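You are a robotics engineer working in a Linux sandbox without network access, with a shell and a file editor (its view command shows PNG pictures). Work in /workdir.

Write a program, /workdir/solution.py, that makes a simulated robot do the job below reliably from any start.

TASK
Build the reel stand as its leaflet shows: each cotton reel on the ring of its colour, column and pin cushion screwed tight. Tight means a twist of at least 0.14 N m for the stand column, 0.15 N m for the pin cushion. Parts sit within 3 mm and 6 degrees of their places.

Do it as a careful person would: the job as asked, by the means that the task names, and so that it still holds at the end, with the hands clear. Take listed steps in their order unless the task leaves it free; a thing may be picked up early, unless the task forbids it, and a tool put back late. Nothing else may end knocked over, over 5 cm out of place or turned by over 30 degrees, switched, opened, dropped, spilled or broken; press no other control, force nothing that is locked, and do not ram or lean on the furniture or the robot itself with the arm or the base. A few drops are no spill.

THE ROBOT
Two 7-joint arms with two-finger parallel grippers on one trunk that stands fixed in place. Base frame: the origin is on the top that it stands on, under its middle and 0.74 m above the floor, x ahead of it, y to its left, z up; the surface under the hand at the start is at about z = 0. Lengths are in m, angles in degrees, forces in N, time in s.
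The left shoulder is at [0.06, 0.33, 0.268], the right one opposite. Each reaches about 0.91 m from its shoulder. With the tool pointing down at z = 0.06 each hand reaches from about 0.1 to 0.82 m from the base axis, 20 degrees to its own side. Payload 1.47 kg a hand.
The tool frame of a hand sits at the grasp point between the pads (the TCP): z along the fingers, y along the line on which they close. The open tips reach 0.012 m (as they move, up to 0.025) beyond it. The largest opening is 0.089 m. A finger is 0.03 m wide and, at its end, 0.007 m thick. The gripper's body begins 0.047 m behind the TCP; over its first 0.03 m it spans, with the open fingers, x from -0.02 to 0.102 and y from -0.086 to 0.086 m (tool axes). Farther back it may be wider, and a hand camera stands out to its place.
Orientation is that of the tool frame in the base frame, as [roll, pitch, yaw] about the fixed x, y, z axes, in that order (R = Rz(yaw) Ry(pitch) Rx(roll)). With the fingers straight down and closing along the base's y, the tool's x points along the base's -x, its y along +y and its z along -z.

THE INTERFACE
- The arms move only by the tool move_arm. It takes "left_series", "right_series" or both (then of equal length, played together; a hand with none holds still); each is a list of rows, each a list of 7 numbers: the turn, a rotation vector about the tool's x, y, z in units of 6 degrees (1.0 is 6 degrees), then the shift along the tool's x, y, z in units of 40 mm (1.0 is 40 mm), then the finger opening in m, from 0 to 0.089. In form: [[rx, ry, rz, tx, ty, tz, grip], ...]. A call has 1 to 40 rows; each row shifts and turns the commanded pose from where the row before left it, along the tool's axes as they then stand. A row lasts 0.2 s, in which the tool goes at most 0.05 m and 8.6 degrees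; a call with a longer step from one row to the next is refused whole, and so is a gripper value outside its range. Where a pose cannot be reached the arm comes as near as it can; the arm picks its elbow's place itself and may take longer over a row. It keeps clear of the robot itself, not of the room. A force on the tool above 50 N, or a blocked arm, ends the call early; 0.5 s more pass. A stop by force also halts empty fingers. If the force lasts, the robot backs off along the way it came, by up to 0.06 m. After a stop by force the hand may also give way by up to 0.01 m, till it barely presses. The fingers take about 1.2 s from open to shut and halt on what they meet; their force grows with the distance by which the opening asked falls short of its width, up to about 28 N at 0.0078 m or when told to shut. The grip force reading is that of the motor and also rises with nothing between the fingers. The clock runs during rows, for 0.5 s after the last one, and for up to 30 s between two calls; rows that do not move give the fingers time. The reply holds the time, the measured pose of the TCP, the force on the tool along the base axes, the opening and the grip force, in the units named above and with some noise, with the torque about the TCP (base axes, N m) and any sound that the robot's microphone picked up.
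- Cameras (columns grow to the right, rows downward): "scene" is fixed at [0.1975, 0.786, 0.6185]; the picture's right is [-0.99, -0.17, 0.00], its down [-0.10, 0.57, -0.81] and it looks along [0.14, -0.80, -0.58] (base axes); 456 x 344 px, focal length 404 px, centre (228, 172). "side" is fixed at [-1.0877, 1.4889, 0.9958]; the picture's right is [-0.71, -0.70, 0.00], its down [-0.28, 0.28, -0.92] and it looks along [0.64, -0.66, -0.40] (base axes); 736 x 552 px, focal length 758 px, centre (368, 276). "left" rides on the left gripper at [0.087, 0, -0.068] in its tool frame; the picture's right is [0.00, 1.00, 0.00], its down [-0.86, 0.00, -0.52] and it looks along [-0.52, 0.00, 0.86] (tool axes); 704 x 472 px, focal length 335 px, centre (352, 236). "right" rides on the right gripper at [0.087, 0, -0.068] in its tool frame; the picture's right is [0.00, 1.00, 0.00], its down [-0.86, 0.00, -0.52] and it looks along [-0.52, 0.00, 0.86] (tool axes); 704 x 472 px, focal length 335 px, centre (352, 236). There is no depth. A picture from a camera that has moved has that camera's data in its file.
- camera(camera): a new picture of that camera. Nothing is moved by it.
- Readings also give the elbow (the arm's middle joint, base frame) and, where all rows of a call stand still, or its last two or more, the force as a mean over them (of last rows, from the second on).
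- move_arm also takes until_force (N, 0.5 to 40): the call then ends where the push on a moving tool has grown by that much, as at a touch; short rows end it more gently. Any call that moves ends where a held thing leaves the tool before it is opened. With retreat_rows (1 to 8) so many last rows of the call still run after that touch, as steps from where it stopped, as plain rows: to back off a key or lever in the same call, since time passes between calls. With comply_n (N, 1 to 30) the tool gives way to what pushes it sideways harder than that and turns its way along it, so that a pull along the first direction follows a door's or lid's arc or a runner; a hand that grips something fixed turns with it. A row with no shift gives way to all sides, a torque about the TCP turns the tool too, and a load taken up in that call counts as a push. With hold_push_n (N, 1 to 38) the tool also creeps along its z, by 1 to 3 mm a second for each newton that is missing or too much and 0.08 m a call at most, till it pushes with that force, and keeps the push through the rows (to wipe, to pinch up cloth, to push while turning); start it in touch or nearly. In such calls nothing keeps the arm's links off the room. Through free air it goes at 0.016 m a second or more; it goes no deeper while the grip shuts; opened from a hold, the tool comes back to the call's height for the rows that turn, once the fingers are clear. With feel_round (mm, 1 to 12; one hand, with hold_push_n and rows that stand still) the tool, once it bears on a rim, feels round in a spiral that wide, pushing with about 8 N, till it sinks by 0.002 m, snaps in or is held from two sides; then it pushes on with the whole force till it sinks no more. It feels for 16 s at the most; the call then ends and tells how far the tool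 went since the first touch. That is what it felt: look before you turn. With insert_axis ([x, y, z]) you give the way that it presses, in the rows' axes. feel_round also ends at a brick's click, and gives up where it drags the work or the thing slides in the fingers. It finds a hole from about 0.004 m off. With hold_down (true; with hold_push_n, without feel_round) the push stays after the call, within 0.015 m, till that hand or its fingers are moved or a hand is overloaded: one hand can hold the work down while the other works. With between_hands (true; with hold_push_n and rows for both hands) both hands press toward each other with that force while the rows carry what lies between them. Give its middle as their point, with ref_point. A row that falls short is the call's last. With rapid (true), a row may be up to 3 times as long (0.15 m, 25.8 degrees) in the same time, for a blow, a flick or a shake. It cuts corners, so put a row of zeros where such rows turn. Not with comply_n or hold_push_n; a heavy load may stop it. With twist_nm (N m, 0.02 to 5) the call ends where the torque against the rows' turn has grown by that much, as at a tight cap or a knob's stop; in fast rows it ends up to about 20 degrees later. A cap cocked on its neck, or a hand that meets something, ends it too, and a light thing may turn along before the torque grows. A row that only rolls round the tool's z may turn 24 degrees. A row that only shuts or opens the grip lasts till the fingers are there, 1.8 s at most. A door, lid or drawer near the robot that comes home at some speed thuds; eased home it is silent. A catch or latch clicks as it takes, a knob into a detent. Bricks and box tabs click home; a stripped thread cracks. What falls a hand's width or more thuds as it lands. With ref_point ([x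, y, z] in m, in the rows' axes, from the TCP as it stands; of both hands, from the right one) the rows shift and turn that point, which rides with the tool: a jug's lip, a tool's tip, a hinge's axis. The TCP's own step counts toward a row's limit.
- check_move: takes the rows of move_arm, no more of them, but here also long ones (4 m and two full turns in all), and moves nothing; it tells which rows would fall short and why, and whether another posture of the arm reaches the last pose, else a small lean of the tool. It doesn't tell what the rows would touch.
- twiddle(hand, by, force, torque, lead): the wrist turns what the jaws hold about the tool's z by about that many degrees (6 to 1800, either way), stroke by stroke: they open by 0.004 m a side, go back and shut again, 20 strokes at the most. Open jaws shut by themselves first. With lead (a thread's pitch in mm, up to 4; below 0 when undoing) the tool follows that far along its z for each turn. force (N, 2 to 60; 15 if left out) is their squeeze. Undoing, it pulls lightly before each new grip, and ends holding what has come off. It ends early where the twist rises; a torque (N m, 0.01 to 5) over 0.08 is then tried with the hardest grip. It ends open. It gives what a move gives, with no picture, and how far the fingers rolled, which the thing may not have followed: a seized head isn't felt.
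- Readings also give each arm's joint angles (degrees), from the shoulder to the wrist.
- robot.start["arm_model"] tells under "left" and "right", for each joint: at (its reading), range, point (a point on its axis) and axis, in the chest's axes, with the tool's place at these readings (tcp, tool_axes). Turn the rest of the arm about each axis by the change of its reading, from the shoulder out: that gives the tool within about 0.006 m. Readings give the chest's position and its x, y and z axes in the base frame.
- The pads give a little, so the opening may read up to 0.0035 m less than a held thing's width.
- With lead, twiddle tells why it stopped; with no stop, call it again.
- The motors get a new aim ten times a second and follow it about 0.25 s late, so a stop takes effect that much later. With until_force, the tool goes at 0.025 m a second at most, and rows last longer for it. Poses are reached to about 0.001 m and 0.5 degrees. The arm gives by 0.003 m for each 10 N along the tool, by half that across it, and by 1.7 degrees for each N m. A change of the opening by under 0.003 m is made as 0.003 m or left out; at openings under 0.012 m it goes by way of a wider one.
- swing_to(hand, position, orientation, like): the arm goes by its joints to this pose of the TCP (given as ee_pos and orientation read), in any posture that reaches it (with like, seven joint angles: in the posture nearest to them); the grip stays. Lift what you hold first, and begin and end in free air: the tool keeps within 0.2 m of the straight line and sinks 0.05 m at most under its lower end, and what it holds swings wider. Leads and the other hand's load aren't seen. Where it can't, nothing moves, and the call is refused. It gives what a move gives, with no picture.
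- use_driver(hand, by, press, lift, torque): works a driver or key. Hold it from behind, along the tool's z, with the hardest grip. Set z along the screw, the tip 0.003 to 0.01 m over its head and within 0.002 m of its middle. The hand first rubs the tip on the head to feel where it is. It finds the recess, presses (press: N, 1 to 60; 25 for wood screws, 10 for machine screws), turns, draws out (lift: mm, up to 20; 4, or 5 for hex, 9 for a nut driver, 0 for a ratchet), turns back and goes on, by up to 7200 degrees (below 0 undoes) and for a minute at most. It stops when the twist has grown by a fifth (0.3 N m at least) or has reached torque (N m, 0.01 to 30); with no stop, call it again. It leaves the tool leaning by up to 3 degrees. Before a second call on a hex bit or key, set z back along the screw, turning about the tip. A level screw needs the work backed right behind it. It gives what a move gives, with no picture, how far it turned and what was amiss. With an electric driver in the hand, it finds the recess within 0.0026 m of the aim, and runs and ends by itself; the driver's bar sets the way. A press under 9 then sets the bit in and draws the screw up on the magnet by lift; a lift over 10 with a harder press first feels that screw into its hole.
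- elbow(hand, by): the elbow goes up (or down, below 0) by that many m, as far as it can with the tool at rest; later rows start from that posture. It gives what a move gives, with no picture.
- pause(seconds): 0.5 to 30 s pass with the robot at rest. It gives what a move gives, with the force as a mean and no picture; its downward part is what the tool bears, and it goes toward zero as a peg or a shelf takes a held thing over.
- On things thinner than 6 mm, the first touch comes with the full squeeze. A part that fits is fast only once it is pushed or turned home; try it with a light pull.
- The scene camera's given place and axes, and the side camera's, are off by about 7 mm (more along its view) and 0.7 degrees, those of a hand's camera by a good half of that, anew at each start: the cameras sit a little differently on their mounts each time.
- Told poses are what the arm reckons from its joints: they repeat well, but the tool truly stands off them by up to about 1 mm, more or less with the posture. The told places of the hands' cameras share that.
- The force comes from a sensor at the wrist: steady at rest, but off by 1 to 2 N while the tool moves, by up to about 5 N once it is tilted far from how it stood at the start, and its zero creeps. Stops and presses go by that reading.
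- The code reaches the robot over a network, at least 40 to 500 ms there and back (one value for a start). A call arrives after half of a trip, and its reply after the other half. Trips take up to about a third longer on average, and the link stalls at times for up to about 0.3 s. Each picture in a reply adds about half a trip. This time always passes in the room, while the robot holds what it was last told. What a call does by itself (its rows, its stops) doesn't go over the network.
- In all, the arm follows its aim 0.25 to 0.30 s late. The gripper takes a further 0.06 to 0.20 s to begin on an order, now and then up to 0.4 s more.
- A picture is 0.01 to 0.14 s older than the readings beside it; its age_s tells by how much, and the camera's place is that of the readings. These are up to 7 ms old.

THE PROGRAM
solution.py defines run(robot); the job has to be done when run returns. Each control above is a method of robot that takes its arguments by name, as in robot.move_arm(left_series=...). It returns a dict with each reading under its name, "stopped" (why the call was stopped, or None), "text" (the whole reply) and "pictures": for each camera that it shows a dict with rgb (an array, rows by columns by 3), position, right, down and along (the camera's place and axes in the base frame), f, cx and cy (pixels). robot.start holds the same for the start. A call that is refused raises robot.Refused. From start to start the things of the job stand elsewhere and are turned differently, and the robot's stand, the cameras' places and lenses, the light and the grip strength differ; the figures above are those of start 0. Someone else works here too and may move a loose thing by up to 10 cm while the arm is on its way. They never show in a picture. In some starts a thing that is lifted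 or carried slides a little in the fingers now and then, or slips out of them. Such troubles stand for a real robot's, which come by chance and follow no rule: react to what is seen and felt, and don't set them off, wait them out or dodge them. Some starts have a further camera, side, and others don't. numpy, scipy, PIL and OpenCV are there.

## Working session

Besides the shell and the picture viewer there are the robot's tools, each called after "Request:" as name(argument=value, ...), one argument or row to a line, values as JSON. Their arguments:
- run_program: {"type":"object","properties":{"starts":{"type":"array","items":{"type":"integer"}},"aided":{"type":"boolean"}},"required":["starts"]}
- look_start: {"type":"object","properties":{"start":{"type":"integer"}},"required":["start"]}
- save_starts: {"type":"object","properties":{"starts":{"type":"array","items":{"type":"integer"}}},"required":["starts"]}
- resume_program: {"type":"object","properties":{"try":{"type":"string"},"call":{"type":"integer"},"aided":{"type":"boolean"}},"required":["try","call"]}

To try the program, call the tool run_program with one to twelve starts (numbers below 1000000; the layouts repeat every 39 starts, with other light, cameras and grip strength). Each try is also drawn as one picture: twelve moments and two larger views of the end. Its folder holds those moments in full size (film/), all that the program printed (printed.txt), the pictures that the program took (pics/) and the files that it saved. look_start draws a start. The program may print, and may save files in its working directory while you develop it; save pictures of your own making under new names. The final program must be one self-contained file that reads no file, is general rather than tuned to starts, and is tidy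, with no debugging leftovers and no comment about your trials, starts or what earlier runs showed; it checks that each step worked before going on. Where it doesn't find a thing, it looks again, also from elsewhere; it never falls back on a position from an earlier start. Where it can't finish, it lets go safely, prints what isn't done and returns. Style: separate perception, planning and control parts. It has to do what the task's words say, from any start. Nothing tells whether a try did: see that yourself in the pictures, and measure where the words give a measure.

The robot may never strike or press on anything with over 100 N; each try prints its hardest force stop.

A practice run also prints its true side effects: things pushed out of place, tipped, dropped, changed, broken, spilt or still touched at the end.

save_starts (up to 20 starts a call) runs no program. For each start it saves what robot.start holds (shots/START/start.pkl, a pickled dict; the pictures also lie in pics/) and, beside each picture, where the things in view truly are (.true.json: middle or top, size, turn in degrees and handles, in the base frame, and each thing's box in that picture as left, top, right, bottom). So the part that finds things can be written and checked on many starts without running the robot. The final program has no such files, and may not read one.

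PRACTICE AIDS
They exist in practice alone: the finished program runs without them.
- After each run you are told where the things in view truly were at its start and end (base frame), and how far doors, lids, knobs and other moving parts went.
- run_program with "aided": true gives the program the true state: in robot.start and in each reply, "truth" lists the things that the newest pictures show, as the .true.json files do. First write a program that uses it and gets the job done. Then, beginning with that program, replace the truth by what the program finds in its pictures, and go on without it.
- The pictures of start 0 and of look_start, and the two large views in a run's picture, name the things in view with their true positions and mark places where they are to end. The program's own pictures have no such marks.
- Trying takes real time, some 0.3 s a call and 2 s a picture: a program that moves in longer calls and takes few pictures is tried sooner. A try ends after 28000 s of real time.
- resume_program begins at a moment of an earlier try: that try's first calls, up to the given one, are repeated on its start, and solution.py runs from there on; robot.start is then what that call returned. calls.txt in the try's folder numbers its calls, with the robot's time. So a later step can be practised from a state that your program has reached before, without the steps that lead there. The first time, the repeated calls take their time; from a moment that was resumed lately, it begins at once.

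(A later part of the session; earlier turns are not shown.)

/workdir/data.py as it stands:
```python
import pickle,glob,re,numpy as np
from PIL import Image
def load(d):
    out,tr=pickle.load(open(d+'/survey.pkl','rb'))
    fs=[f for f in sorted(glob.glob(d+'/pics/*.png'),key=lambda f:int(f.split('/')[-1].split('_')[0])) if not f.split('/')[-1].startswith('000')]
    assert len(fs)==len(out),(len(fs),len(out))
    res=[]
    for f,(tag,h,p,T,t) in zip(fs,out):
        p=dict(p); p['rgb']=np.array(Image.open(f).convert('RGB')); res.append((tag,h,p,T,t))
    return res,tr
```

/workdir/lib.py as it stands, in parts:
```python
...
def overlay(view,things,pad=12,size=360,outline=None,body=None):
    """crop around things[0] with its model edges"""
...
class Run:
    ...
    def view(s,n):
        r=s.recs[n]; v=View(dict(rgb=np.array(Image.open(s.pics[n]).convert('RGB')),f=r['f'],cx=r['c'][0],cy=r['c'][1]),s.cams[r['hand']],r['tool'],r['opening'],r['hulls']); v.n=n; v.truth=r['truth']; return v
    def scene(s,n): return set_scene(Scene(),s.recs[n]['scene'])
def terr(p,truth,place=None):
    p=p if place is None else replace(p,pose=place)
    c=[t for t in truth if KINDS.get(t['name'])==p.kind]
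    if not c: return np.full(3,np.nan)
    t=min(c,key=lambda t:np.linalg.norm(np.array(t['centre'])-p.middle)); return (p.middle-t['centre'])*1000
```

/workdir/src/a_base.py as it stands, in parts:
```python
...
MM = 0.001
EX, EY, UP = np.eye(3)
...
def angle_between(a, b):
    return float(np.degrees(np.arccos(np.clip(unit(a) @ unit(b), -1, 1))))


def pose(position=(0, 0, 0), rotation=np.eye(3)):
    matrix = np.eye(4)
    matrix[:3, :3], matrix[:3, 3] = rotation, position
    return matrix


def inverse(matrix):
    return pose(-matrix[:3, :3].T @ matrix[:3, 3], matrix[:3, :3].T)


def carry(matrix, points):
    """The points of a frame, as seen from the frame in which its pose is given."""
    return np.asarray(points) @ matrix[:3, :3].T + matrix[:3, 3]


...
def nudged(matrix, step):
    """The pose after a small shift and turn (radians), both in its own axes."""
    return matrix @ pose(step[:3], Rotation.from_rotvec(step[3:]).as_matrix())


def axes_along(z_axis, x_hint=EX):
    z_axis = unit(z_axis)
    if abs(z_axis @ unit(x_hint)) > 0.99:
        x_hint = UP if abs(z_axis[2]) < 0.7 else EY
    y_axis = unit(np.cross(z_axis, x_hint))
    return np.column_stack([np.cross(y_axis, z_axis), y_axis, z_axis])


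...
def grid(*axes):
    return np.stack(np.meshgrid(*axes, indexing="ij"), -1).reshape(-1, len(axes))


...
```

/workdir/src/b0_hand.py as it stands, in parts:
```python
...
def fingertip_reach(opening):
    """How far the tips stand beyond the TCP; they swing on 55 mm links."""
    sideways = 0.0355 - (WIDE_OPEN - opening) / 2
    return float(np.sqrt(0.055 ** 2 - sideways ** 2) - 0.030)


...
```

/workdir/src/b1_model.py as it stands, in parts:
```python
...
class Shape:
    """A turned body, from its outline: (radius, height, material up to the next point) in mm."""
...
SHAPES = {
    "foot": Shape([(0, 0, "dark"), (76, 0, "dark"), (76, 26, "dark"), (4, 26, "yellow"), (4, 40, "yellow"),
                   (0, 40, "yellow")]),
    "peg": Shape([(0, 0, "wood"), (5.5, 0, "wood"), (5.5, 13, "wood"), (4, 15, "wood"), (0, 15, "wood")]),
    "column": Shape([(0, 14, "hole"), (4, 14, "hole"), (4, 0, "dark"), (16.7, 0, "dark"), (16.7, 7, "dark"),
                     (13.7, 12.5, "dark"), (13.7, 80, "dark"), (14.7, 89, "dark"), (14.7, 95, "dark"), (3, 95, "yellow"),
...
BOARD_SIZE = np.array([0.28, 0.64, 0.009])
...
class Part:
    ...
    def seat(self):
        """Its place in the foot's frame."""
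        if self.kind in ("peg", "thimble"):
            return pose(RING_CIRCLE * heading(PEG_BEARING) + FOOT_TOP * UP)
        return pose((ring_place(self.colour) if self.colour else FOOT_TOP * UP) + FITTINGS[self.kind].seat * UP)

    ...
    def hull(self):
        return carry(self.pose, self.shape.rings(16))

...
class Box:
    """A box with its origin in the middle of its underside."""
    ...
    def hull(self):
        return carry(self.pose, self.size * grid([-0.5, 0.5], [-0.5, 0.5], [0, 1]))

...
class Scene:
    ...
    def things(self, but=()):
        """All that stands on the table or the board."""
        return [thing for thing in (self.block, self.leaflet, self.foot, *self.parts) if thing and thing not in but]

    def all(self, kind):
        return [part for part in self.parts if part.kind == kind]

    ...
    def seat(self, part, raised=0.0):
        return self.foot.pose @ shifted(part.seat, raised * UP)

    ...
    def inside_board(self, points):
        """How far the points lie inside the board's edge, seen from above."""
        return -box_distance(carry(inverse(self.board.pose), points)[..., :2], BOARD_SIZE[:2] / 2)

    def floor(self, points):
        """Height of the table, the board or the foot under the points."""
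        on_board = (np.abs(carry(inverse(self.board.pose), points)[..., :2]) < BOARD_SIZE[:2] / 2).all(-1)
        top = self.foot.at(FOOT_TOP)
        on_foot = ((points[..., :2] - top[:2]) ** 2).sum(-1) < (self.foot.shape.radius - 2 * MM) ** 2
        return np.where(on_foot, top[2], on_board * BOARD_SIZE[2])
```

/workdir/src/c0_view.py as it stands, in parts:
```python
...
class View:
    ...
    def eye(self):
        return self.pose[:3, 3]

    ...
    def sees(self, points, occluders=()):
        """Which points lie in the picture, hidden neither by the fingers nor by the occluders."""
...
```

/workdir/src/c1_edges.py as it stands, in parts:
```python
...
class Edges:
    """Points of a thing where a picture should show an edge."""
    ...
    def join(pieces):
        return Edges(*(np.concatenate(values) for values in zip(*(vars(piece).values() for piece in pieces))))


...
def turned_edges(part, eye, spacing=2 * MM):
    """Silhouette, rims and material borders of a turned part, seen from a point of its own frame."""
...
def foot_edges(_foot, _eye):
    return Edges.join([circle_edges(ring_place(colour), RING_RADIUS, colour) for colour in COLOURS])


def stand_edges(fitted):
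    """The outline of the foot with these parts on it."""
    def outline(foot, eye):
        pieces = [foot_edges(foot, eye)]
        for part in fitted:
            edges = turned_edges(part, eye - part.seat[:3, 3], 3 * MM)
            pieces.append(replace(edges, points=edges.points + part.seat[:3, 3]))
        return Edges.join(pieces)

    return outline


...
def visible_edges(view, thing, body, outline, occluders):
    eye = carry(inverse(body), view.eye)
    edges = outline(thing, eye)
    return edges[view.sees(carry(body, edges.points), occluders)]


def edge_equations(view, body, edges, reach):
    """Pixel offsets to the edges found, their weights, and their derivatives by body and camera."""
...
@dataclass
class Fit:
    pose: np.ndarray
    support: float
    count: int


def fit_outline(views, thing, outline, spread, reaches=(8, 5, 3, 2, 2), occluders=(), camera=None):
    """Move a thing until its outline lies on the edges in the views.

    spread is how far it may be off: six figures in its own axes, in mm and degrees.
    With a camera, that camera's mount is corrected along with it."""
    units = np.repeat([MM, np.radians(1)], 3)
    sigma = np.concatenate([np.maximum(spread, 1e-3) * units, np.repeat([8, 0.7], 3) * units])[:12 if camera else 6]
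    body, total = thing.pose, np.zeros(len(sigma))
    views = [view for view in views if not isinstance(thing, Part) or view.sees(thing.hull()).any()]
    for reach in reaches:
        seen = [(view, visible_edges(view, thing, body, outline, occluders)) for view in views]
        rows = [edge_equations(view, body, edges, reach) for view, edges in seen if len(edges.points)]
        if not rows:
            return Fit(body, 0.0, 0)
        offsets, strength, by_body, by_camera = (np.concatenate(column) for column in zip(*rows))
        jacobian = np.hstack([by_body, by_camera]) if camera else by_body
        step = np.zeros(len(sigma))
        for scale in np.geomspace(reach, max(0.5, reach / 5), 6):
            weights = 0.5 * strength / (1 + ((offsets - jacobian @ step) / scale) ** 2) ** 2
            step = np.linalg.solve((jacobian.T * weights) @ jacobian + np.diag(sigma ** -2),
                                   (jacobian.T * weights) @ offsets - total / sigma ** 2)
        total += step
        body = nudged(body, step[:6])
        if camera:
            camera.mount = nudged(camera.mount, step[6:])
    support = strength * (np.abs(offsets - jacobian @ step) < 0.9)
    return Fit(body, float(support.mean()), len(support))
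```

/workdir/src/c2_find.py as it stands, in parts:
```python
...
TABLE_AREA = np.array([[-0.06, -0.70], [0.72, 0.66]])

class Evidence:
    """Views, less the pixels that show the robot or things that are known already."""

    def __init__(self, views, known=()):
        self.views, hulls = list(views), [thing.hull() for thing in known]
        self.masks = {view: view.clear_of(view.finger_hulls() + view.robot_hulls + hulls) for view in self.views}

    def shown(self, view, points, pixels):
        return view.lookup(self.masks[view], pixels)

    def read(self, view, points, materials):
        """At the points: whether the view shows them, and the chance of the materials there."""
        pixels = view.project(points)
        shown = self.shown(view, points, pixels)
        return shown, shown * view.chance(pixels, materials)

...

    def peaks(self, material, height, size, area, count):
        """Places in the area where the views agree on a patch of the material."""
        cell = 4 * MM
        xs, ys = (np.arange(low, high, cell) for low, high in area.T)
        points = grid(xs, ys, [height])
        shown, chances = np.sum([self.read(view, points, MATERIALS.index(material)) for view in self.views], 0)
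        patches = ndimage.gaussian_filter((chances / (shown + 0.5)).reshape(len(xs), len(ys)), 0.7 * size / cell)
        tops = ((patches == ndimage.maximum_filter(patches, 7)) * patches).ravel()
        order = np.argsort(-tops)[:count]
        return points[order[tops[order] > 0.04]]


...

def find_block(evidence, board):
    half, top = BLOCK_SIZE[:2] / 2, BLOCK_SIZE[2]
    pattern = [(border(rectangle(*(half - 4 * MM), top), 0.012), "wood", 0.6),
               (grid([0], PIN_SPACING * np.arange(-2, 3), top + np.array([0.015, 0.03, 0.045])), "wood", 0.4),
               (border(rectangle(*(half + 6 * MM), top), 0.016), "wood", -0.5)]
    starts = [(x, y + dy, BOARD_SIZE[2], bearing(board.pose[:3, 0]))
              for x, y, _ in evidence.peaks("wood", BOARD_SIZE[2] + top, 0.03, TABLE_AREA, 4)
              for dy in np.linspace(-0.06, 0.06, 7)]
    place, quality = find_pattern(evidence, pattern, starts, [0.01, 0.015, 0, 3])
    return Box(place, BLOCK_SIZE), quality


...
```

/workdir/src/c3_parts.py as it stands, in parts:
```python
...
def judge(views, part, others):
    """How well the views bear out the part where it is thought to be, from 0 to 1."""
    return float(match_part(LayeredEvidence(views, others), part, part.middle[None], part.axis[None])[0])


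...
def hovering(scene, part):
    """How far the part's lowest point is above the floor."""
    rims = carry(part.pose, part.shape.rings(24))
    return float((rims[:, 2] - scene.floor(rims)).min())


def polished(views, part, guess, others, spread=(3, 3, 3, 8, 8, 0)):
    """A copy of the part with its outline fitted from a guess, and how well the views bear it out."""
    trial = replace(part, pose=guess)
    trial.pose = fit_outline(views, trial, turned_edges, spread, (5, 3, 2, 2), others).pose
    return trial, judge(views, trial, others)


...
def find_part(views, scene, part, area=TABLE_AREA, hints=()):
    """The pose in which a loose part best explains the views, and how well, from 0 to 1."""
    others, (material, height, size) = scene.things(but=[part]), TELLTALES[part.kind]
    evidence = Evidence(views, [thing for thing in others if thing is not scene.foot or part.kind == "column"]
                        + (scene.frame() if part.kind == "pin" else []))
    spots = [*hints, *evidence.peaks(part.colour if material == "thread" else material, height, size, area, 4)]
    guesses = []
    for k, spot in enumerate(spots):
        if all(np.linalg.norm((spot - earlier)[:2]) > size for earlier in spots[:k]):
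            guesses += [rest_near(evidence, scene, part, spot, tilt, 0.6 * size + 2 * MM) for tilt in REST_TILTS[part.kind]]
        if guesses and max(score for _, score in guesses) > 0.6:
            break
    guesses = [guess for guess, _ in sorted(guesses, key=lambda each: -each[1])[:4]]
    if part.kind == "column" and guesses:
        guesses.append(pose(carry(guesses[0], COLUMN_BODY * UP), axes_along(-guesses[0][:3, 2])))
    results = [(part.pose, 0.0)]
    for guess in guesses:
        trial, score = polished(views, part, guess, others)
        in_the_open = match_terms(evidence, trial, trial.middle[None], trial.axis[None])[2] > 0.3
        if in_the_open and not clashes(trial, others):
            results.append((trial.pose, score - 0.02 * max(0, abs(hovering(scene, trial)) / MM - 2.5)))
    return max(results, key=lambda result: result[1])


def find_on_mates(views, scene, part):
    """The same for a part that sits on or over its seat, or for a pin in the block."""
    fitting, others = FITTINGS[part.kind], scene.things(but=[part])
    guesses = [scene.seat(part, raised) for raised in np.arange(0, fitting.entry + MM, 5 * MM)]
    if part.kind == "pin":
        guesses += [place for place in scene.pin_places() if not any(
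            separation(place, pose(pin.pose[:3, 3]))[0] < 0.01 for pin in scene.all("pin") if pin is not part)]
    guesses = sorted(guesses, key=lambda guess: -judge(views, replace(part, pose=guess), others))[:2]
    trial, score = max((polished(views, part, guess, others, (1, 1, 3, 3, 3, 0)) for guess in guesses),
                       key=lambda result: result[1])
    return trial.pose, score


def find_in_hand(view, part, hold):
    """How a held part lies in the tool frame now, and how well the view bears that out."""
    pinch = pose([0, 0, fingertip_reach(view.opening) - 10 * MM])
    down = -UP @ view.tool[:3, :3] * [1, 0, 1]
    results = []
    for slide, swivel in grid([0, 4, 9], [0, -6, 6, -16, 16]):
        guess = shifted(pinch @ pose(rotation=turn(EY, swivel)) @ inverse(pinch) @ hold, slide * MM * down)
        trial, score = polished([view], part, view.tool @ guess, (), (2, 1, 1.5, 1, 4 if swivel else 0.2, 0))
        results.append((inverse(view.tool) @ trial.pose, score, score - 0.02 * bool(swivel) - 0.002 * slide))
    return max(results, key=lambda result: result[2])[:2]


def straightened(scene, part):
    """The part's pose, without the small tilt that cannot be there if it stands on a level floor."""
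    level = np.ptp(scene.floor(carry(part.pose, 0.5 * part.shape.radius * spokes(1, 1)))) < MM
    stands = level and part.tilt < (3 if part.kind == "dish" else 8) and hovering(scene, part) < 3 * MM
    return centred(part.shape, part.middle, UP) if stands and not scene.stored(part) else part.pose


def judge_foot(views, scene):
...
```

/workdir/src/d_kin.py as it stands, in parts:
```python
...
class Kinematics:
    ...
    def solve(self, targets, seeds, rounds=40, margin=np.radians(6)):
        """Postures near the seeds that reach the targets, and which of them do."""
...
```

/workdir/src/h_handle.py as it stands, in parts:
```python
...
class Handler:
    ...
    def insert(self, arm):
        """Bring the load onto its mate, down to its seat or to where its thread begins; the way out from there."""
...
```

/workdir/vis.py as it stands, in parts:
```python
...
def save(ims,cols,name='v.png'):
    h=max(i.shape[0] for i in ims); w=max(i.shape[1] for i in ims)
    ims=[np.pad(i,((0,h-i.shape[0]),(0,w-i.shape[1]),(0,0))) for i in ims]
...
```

```bash
cd /workdir && export OMP_NUM_THREADS=1 OPENBLAS_NUM_THREADS=1 && grep -h "feel_round" runs/013_start7/log.txt | cut -c120-420 | head -3; python3 - <<'EOF'
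p='src/c1_edges.py'; s=open(p).read()
old=s[s.index("def fit_outline("):]
new='''def fit_outline(views, thing, outline, spread, reaches=(8, 5, 3, 2, 2), occluders=(), camera=None, start=(0,) * 6):
    """Move a thing, beginning with the start step, until its outline lies on the edges in the views.

    spread is how far it may be off; like start, six figures in its own axes, in mm and degrees.
    All edges may seem a little too far out or in. With a camera, its mount is corrected as well."""
    units = np.repeat([MM, np.radians(1)], 3)
    sigma = np.concatenate([np.maximum(spread, 1e-3) * units, [0.8], np.repeat([8, 0.7], 3) * units])[:13 if camera else 7]
    total = np.pad(start * units, (0, len(sigma) - 6))
    body = nudged(thing.pose, total[:6])
    views = [view for view in views if not isinstance(thing, Part) or view.sees(thing.hull()).any()]
    for reach in reaches:
        seen = [(view, visible_edges(view, thing, body, outline, occluders)) for view in views]
        rows = [edge_equations(view, body, edges, reach) for view, edges in seen if len(edges.points)]
        if not rows:
            return Fit(body, 0.0, 0)
        offsets, strength, by_body, by_camera = (np.concatenate(column) for column in zip(*rows))
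        jacobian = np.column_stack([by_body, np.ones(len(offsets)), by_camera])[:, :len(sigma)]
        step, total[6] = np.zeros(len(sigma)), 0
        for scale in np.geomspace(reach, max(0.5, reach / 5), 6):
            weights = 0.5 * strength / (1 + ((offsets - jacobian @ step) / scale) ** 2) ** 2
            step = np.linalg.solve((jacobian.T * weights) @ jacobian + np.diag(sigma ** -2),
                                   (jacobian.T * weights) @ offsets - total / sigma ** 2)
        total += step
        body = nudged(body, step[:6])
        if camera:
            camera.mount = nudged(camera.mount, step[7:])
    support = strength * (np.abs(offsets - jacobian @ step) < 0.9)
    return Fit(body, float(support.mean()), len(support), float(np.linalg.norm(total[:6] / sigma[:6])))
'''
s=s.replace(old,new)
s=s.replace('''class Fit:
    pose: np.ndarray
    support: float
    count: int
''','''class Fit:
    """A fitted pose, the share and number of edges that bear it out, and how far it is off in units of the spread."""
    pose: np.ndarray
    support: float
    count: int
    strain: float = 0.0
''')
s=s.replace('''def stand_edges(fitted):
    """The outline of the foot with these parts on it."""
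    def outline(foot, eye):
        pieces = [foot_edges(foot, eye)]
        for part in fitted:
            edges = turned_edges(part, eye - part.seat[:3, 3], 3 * MM)
            pieces.append(replace(edges, points=edges.points + part.seat[:3, 3]))
        return Edges.join(pieces)

    return outline
''','''def placed_edges(part, place, eye, spacing=2 * MM):
    """The edges of a part that has this place in the frame of the eye."""
    edges, back = turned_edges(part, carry(inverse(place), eye), spacing), place[:3, :3].T
    return Edges(carry(place, edges.points), edges.tangents @ back, edges.inward @ back, edges.material)


def stand_edges(fitted):
    """The outline of the foot with these parts on it."""
    return lambda foot, eye: Edges.join([foot_edges(foot, eye)] + [placed_edges(part, part.seat, eye, 3 * MM) for part in fitted])
''')
open(p,'w').write(s)

p='src/c3_parts.py'; s=open(p).read()
old=s[s.index("def find_in_hand("):s.index("def straightened(")]
new='''def find_in_hand(view, part, hold):
    """How a held part lies in the tool frame now, and how well the view bears that out.

    One view tells little along its line of sight, so the least slide and swivel that explain it are taken."""
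    pinch = pose([0, 0, fingertip_reach(view.opening) - 10 * MM])
    place, pads = inverse(pinch) @ hold, Box(view.tool @ pinch, np.zeros(3))
    down = -UP @ view.tool[:3, :3]
    spread = [1.2 + 3 * abs(down[0]), 0.4, 1.2 + 3 * abs(down[2]), 0.7, 3, 0.7]
    results = []
    for slide, swivel in grid([0, 5, 11], [0, -7, 7, -18, 18]):
        fit = fit_outline([view], pads, lambda _, eye: placed_edges(part, place, eye), spread, (5, 3, 2, 2),
                          start=[slide * down[0], 0, slide * down[2], 0, swivel, 0])
        trial = replace(part, pose=fit.pose @ place)
        score = judge([view], trial, ())
        results.append((inverse(view.tool) @ trial.pose, score, score - 0.03 * fit.strain))
    return max(results, key=lambda result: result[2])[:2]


'''
s=s.replace(old,new)
s=s.replace("polished(views, part, guess, others, (1, 1, 3, 3, 3, 0))","polished(views, part, guess, others, (0.4, 0.4, 3, 1, 1, 0))")
s=s.replace('''    spots = [*hints, *evidence.peaks(part.colour if material == "thread" else material, height, size, area, 4)]
''','''    spots = [*hints, *evidence.peaks(part.colour if material == "thread" else material, height, size, area, 6, scene)]
''')
s=s.replace("results.append((trial.pose, score - 0.02 * max(0, abs(hovering(scene, trial)) / MM - 2.5)))",
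"results.append((trial.pose, score * scene.likelihood(trial.middle)\n                            - 0.02 * max(0, abs(hovering(scene, trial)) / MM - 2.5)))")
open(p,'w').write(s)

p='src/c2_find.py'; s=open(p).read()
s=s.replace("def peaks(self, material, height, size, area, count):","def peaks(self, material, height, size, area, count, scene=None):")
s=s.replace('''        patches = ndimage.gaussian_filter((chances / (shown + 0.5)).reshape(len(xs), len(ys)), 0.7 * size / cell)
        tops = ((patches == ndimage.maximum_filter(patches, 7)) * patches).ravel()
        order = np.argsort(-tops)[:count]
        return points[order[tops[order] > 0.04]]
''','''        inner, outer = (ndimage.gaussian_filter((chances / (shown + 1)).reshape(len(xs), len(ys)), width * size / cell)
                        for width in (0.7, 2.5))
        patches = inner - 0.9 * outer
        tops = ((patches == ndimage.maximum_filter(patches, 7)) * patches).ravel() * (scene.likelihood(points) if scene else 1)
        order = np.argsort(-tops)[:count]
        return points[order[tops[order] > 0.015]]
''')
s=s.replace("def find_block(evidence, board):","def find_block(evidence, board, area):").replace('''evidence.peaks("wood", BOARD_SIZE[2] + top, 0.03, TABLE_AREA, 4)''','''evidence.peaks("wood", BOARD_SIZE[2] + top, 0.03, area, 4)''')
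s=s.replace('''

class Evidence:''','''

def area_round(point, reach):
    return point[:2] + [[-reach], [reach]]


class Evidence:''',1)
open(p,'w').write(s)

p='src/b1_model.py'; s=open(p).read()
s=s.replace('''    def floor(self, points):''','''    def likelihood(self, points):
        """Parts are mostly on the board or close by."""
        return np.clip(1.3 + 2.5 * self.inside_board(points), 0.5, 1)

    def levelled(self, place):
        """The foot's pose if it lies flat there."""
        return pose([*place[:2, 3], BOARD_SIZE[2] * (self.inside_board(place[:3, 3]) > 0)], axes_along(UP, place[:3, 0]))

    def floor(self, points):''')
open(p,'w').write(s)
EOF
cat > /tmp/t.py <<'EOF'
import sys; sys.path.insert(0,'/workdir')
from lib import *
for d in ('013_start7','013_start0'):
    R=Run(d); V=[R.view(n) for n in range(12)]; sc=R.scene(20); parts=[p for p in sc.parts if p.kind not in('pin','peg')]
    sc.parts[:]=[p for p in sc.parts if p not in parts]
    for p in parts:
        t=_time.time(); p.pose,m=find_part(V,sc,p); sc.parts.append(p); print(p.name,terr(p,sum((v.truth for v in V),[])).round(1),'%.2f %.1fs'%(m,_time.time()-t),end='; ')
    print()
    first={}
    for r in R.recs[:63 if d.endswith('7') else 36]:
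        if r['load'] is None: first={}; continue
        p=R.scene(r['n']).parts[r['load']]; v=R.view(r['n']); hold=first.setdefault('h',r['hold'])
        h,m=find_in_hand(v,p,hold)
        print(r['n'],p.kind,'before',terr(p,v.truth,v.tool@hold).round(1),'after',terr(p,v.truth,v.tool@h).round(1),'ang %.1f m %.2f'%(angle_between(h[:3,2],hold[:3,2]),m))
EOF
python3 /tmp/t.py
```

```text
e left tool went since the first touch: [-0.0017, -0.0017, -0.0087] | stopped in row 6 (left hand): it sank and bears again, or is held from two sides; the commanded pose is now the measured one
he left tool went since the first touch: [0.0011, -0.003, -0.0027]
] the left tool went since the first touch: [-0.0034, -0.001, -0.0027]Traceback (most recent call last):
  File "/tmp/t.py", line 7, in <module>
    t=_time.time(); p.pose,m=find_part(V,sc,p); sc.parts.append(p); print(p.name,terr(p,sum((v.truth for v in V),[])).round(1),'%.2f %.1fs'%(m,_time.time()-t),end='; ')
      ^^^^^
NameError: name '_time' is not defined
```

```bash
cd /workdir && export OMP_NUM_THREADS=1 OPENBLAS_NUM_THREADS=1 && echo "import time, sys" >> lib.py && sed -i 's/_time\./time./g' /tmp/t.py && python3 /tmp/t.py
```

```text
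dish [-0.3 -0.8 -0.8] 0.87 0.7s; column [ 0.4 -0.  -1. ] 0.66 1.0s; cushion [-0.2 -0.9 -1.6] 0.76 1.2s; red reel [ 0.  -1.3 -1.1] 0.77 1.9s; yellow reel [-0.1 -0.9 -1. ] 0.72 1.8s; green reel [-0.7 -1.3 -0.3] 0.64 2.0s; blue reel [ 0.6 -1.  -0.6] 0.62 2.0s; purple reel [ 0.6 -1.  -0.6] 0.71 2.0s; thimble [ 0.4 -0.7 -0.7] 0.39 4.2s; 
23 column before [-0.5  0.3 -0.4] after [-0.3  0.4 -3.6] ang 1.5 m 0.59
27 column before [-0.2  0.6  0.1] after [-0.6  0.1 -2.4] ang 1.3 m 0.31
30 pin before [ 0.4 -0.4 -0.3] after [ 0.5 -0.5 -0.9] ang 0.4 m 0.50
31 pin before [ 0.4 -0.1 -0. ] after [ 0.6  0.1 -0.9] ang 0.1 m 0.64
32 pin before [0.4 0.5 0.2] after [ 0.6  0.7 -0.8] ang 0.1 m 0.66
35 pin before [-0.4 -0.5  0.3] after [-0.4 -0.3  0.3] ang 0.2 m 0.71
36 pin before [-0.5  0.6  0.3] after [-0.3  0.   1.2] ang 0.8 m 0.67
39 pin before [0.3 0.4 0.4] after [-0.1  0.5  0. ] ang 0.2 m 0.68
40 pin before [-0.3 -0.4  0.6] after [-0.7 -0.2  0.1] ang 0.4 m 0.60
46 pin before [-0.8  0.5  0.9] after [-0.8  0.6  0.1] ang 0.4 m 0.67
47 pin before [-0.3  0.7  0.6] after [-0.5  0.9 -0.4] ang 0.5 m 0.65
53 pin before [-0.3  0.7  0.7] after [-0.8  0.4  0.5] ang 0.6 m 0.49
54 pin before [-0.3  1.   0.9] after [-0.3  0.8 -0.4] ang 0.7 m 0.64
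55 pin before [-0.5  0.9  0. ] after [-0.5  0.8 -0.9] ang 0.3 m 0.69
61 reel before [ 0.4 -0.4  0.2] after [-0.2  0.4 -0.5] ang 0.5 m 0.58
dish [-0.4  0.1 -1.1] 0.84 0.6s; column [ 0.3 -0.5 -2.2] 0.64 1.2s; cushion [ 0.7 -0.2  0.7] 0.70 1.0s; red reel [-0.2 -0.7  3. ] 0.73 2.5s; yellow reel [-0.2 -0.2  2.7] 0.68 2.0s; green reel [-0.3  0.1  2.5] 0.64 2.4s; blue reel [ 0.4 -0.1 -1.3] 0.64 2.8s; purple reel [-0.2 -0.7  2.4] 0.68 2.2s; thimble [-0.2  0.1  0.6] 0.40 3.9s; 
30 column before [-1.   2.7 -0.7] after [-1.7  4.7 -3.7] ang 1.0 m 0.61
34 column before [-0.1 -0.1 -2. ] after [ 0.2  0.8 -5.5] ang 0.4 m 0.48
```

```bash
cd /workdir && export OMP_NUM_THREADS=1 OPENBLAS_NUM_THREADS=1 && cat > /tmp/t.py <<'EOF'
import sys; sys.path.insert(0,'/workdir')
from lib import *
R=Run('013_start7'); ims=[]
for n in (27,23):
    r=R.recs[n]; v=R.view(n); p=R.scene(n).parts[r['load']]; p.pose=v.tool@r['hold']; ims.append(overlay(v,[p],size=480))
for n in (20,21,24,25):
    v=R.view(n); p=R.scene(n+2 if n in(20,24) else n+1).all('column')[0]; ims.append(overlay(v,[p],size=480))
save(ims,3)
EOF
python3 /tmp/t.py
```

```text
(no output)
```

View /workdir/v.png

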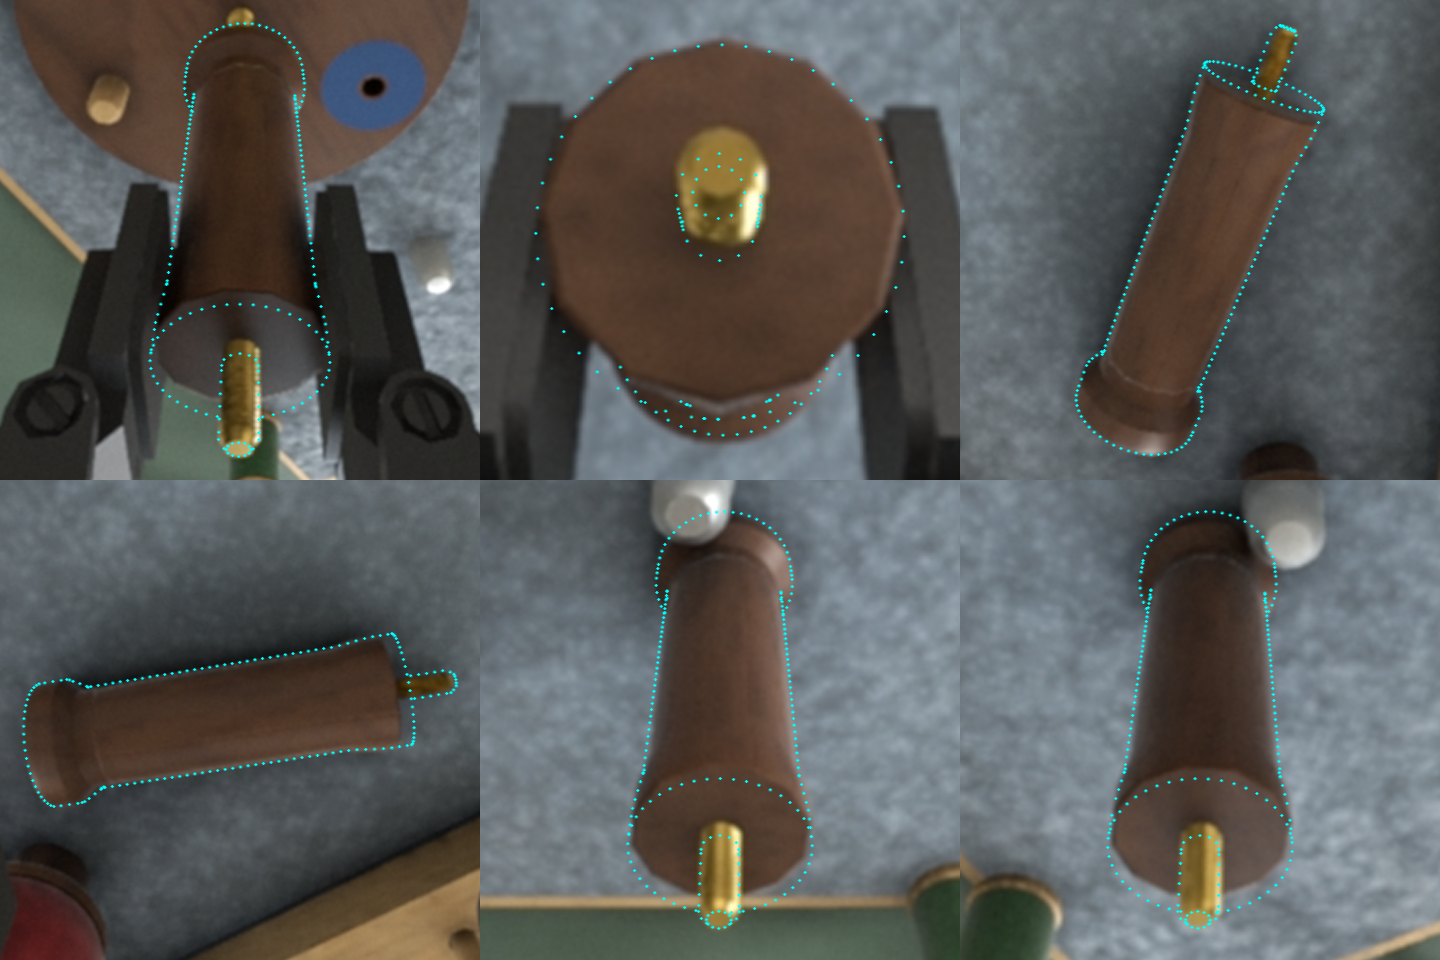

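```bash
cd /workdir && export OMP_NUM_THREADS=1 OPENBLAS_NUM_THREADS=1 && cat > /tmp/t.py <<'EOF'
import sys; sys.path.insert(0,'/workdir')
from lib import *
def col(b,r1=13.7,r2=14.5,f=7,f2=12.5):
    return Shape([(0, 14, "hole"), (4, 14, "hole"), (4, 0, "dark"), (16.7, 0, "dark"), (16.7, f, "dark"),(r1, f2, "dark"), (r1, 77, "dark"), (r2, b-6, "dark"), (r2, b, "dark"), (3, b, "yellow"),(3, 107.5, "yellow"), (1.8, 109, "yellow"), (0, 109, "yellow")])
R=Run('013_start7'); R0=Run('013_start0')
sets=[([R.view(n) for n in (20,21,22)],R.scene(23)),([R.view(n) for n in (24,25,26)],R.scene(26)),([R.view(n) for n in (42,43,44,49,50,51)],R.scene(50)),([R0.view(n) for n in (24,25,26)],R0.scene(26))]
for b in (90,91,92,93,94,95):
  for r2 in (14.2,14.7):
    SHAPES['column']=col(b,r2=r2); o=[]
    for V,sc in sets:
        p=sc.all('column')[0]; f=fit_outline(V,p,turned_edges,[3,3,3,4,4,0],(6,4,3,2,2),sc.things([p])); o.append('%.3f %s'%(f.support,terr(p,V[0].truth,f.pose).round(1)))
    print(b,r2,*o)
ims=[]
sc=R.scene(23); d=sc.all('dish')[0]
c=[(np.linalg.norm(r['tool'][:3,3]-d.middle),r['n']) for r in R.recs if r['load'] is None]
k=0
for _,n in sorted(c):
    v=R.view(n)
    if v.sees(d.hull(),sc.things([d])).mean()>0.97:
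        d.pose=fit_outline([v],d,turned_edges,[2,2,0.1,0.1,0.1,0]).pose; ims.append(overlay(v,[d],size=420)); k+=1
        if k==6: break
save(ims,3)
EOF
python3 /tmp/t.py
```

```text
90 14.2 0.523 [ 0.4  0.5 -0.3] 0.428 [0.4 0.5 1.8] 0.353 [-0.5 -0.   2. ] 0.592 [-0.3 -0.1 -2.4]
90 14.7 0.516 [ 0.3  0.6 -0.2] 0.445 [0.3 0.4 1.2] 0.372 [-0.2 -0.3  1.8] 0.573 [-0.3 -0.2 -2.5]
91 14.2 0.540 [0.4 1.  0.4] 0.431 [0.4 0.5 0.9] 0.385 [-0.6 -0.1  0.6] 0.615 [-0.3 -0.1 -2.4]
91 14.7 0.547 [ 0.4  0.7 -0.2] 0.483 [0.1 0.3 0. ] 0.412 [-0.5 -0.2  0.3] 0.585 [-0.3 -0.2 -2.4]
92 14.2 0.593 [ 0.4  0.5 -0.3] 0.469 [ 0.3  0.4 -0.1] 0.422 [-0.5 -0.  -0. ] 0.643 [-0.3 -0.1 -2.3]
92 14.7 0.635 [ 0.3  0.4 -0.2] 0.483 [ 0.2  0.3 -0.4] 0.421 [-0.3 -0.2  0.1] 0.618 [-0.3 -0.2 -2.4]
93 14.2 0.571 [ 0.1 -0.2 -0.1] 0.437 [ 0.3  0.4 -0.7] 0.392 [-0.5 -0.  -0.6] 0.592 [-0.  -0.6 -2.5]
93 14.7 0.573 [ 0.1 -0.3 -0.4] 0.432 [-0.1  0.2 -1.5] 0.378 [-0.3 -0.3 -0.9] 0.562 [-0.1 -0.6 -2.5]
94 14.2 0.570 [0.3 0.3 0.3] 0.397 [ 0.1  0.3 -1.9] 0.371 [-0.6 -0.1 -1.9] 0.535 [-0.  -0.8 -2.8]
94 14.7 0.586 [0.2 0.3 0.4] 0.432 [-0.2  0.1 -2.5] 0.378 [-0.2 -0.3 -2.1] 0.523 [ 0.3 -1.4 -2.7]
95 14.2 0.550 [0.2 0.3 0.7] 0.403 [-0.2  0.2 -3. ] 0.412 [-0.6 -0.1 -3. ] 0.574 [-0.3 -0.1 -2.4]
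95 14.7 0.544 [0.2 0.4 0.6] 0.431 [-0.3  0.1 -3.4] 0.422 [-0.1 -0.3 -3.1] 0.544 [-0.3 -0.2 -2.4]
```

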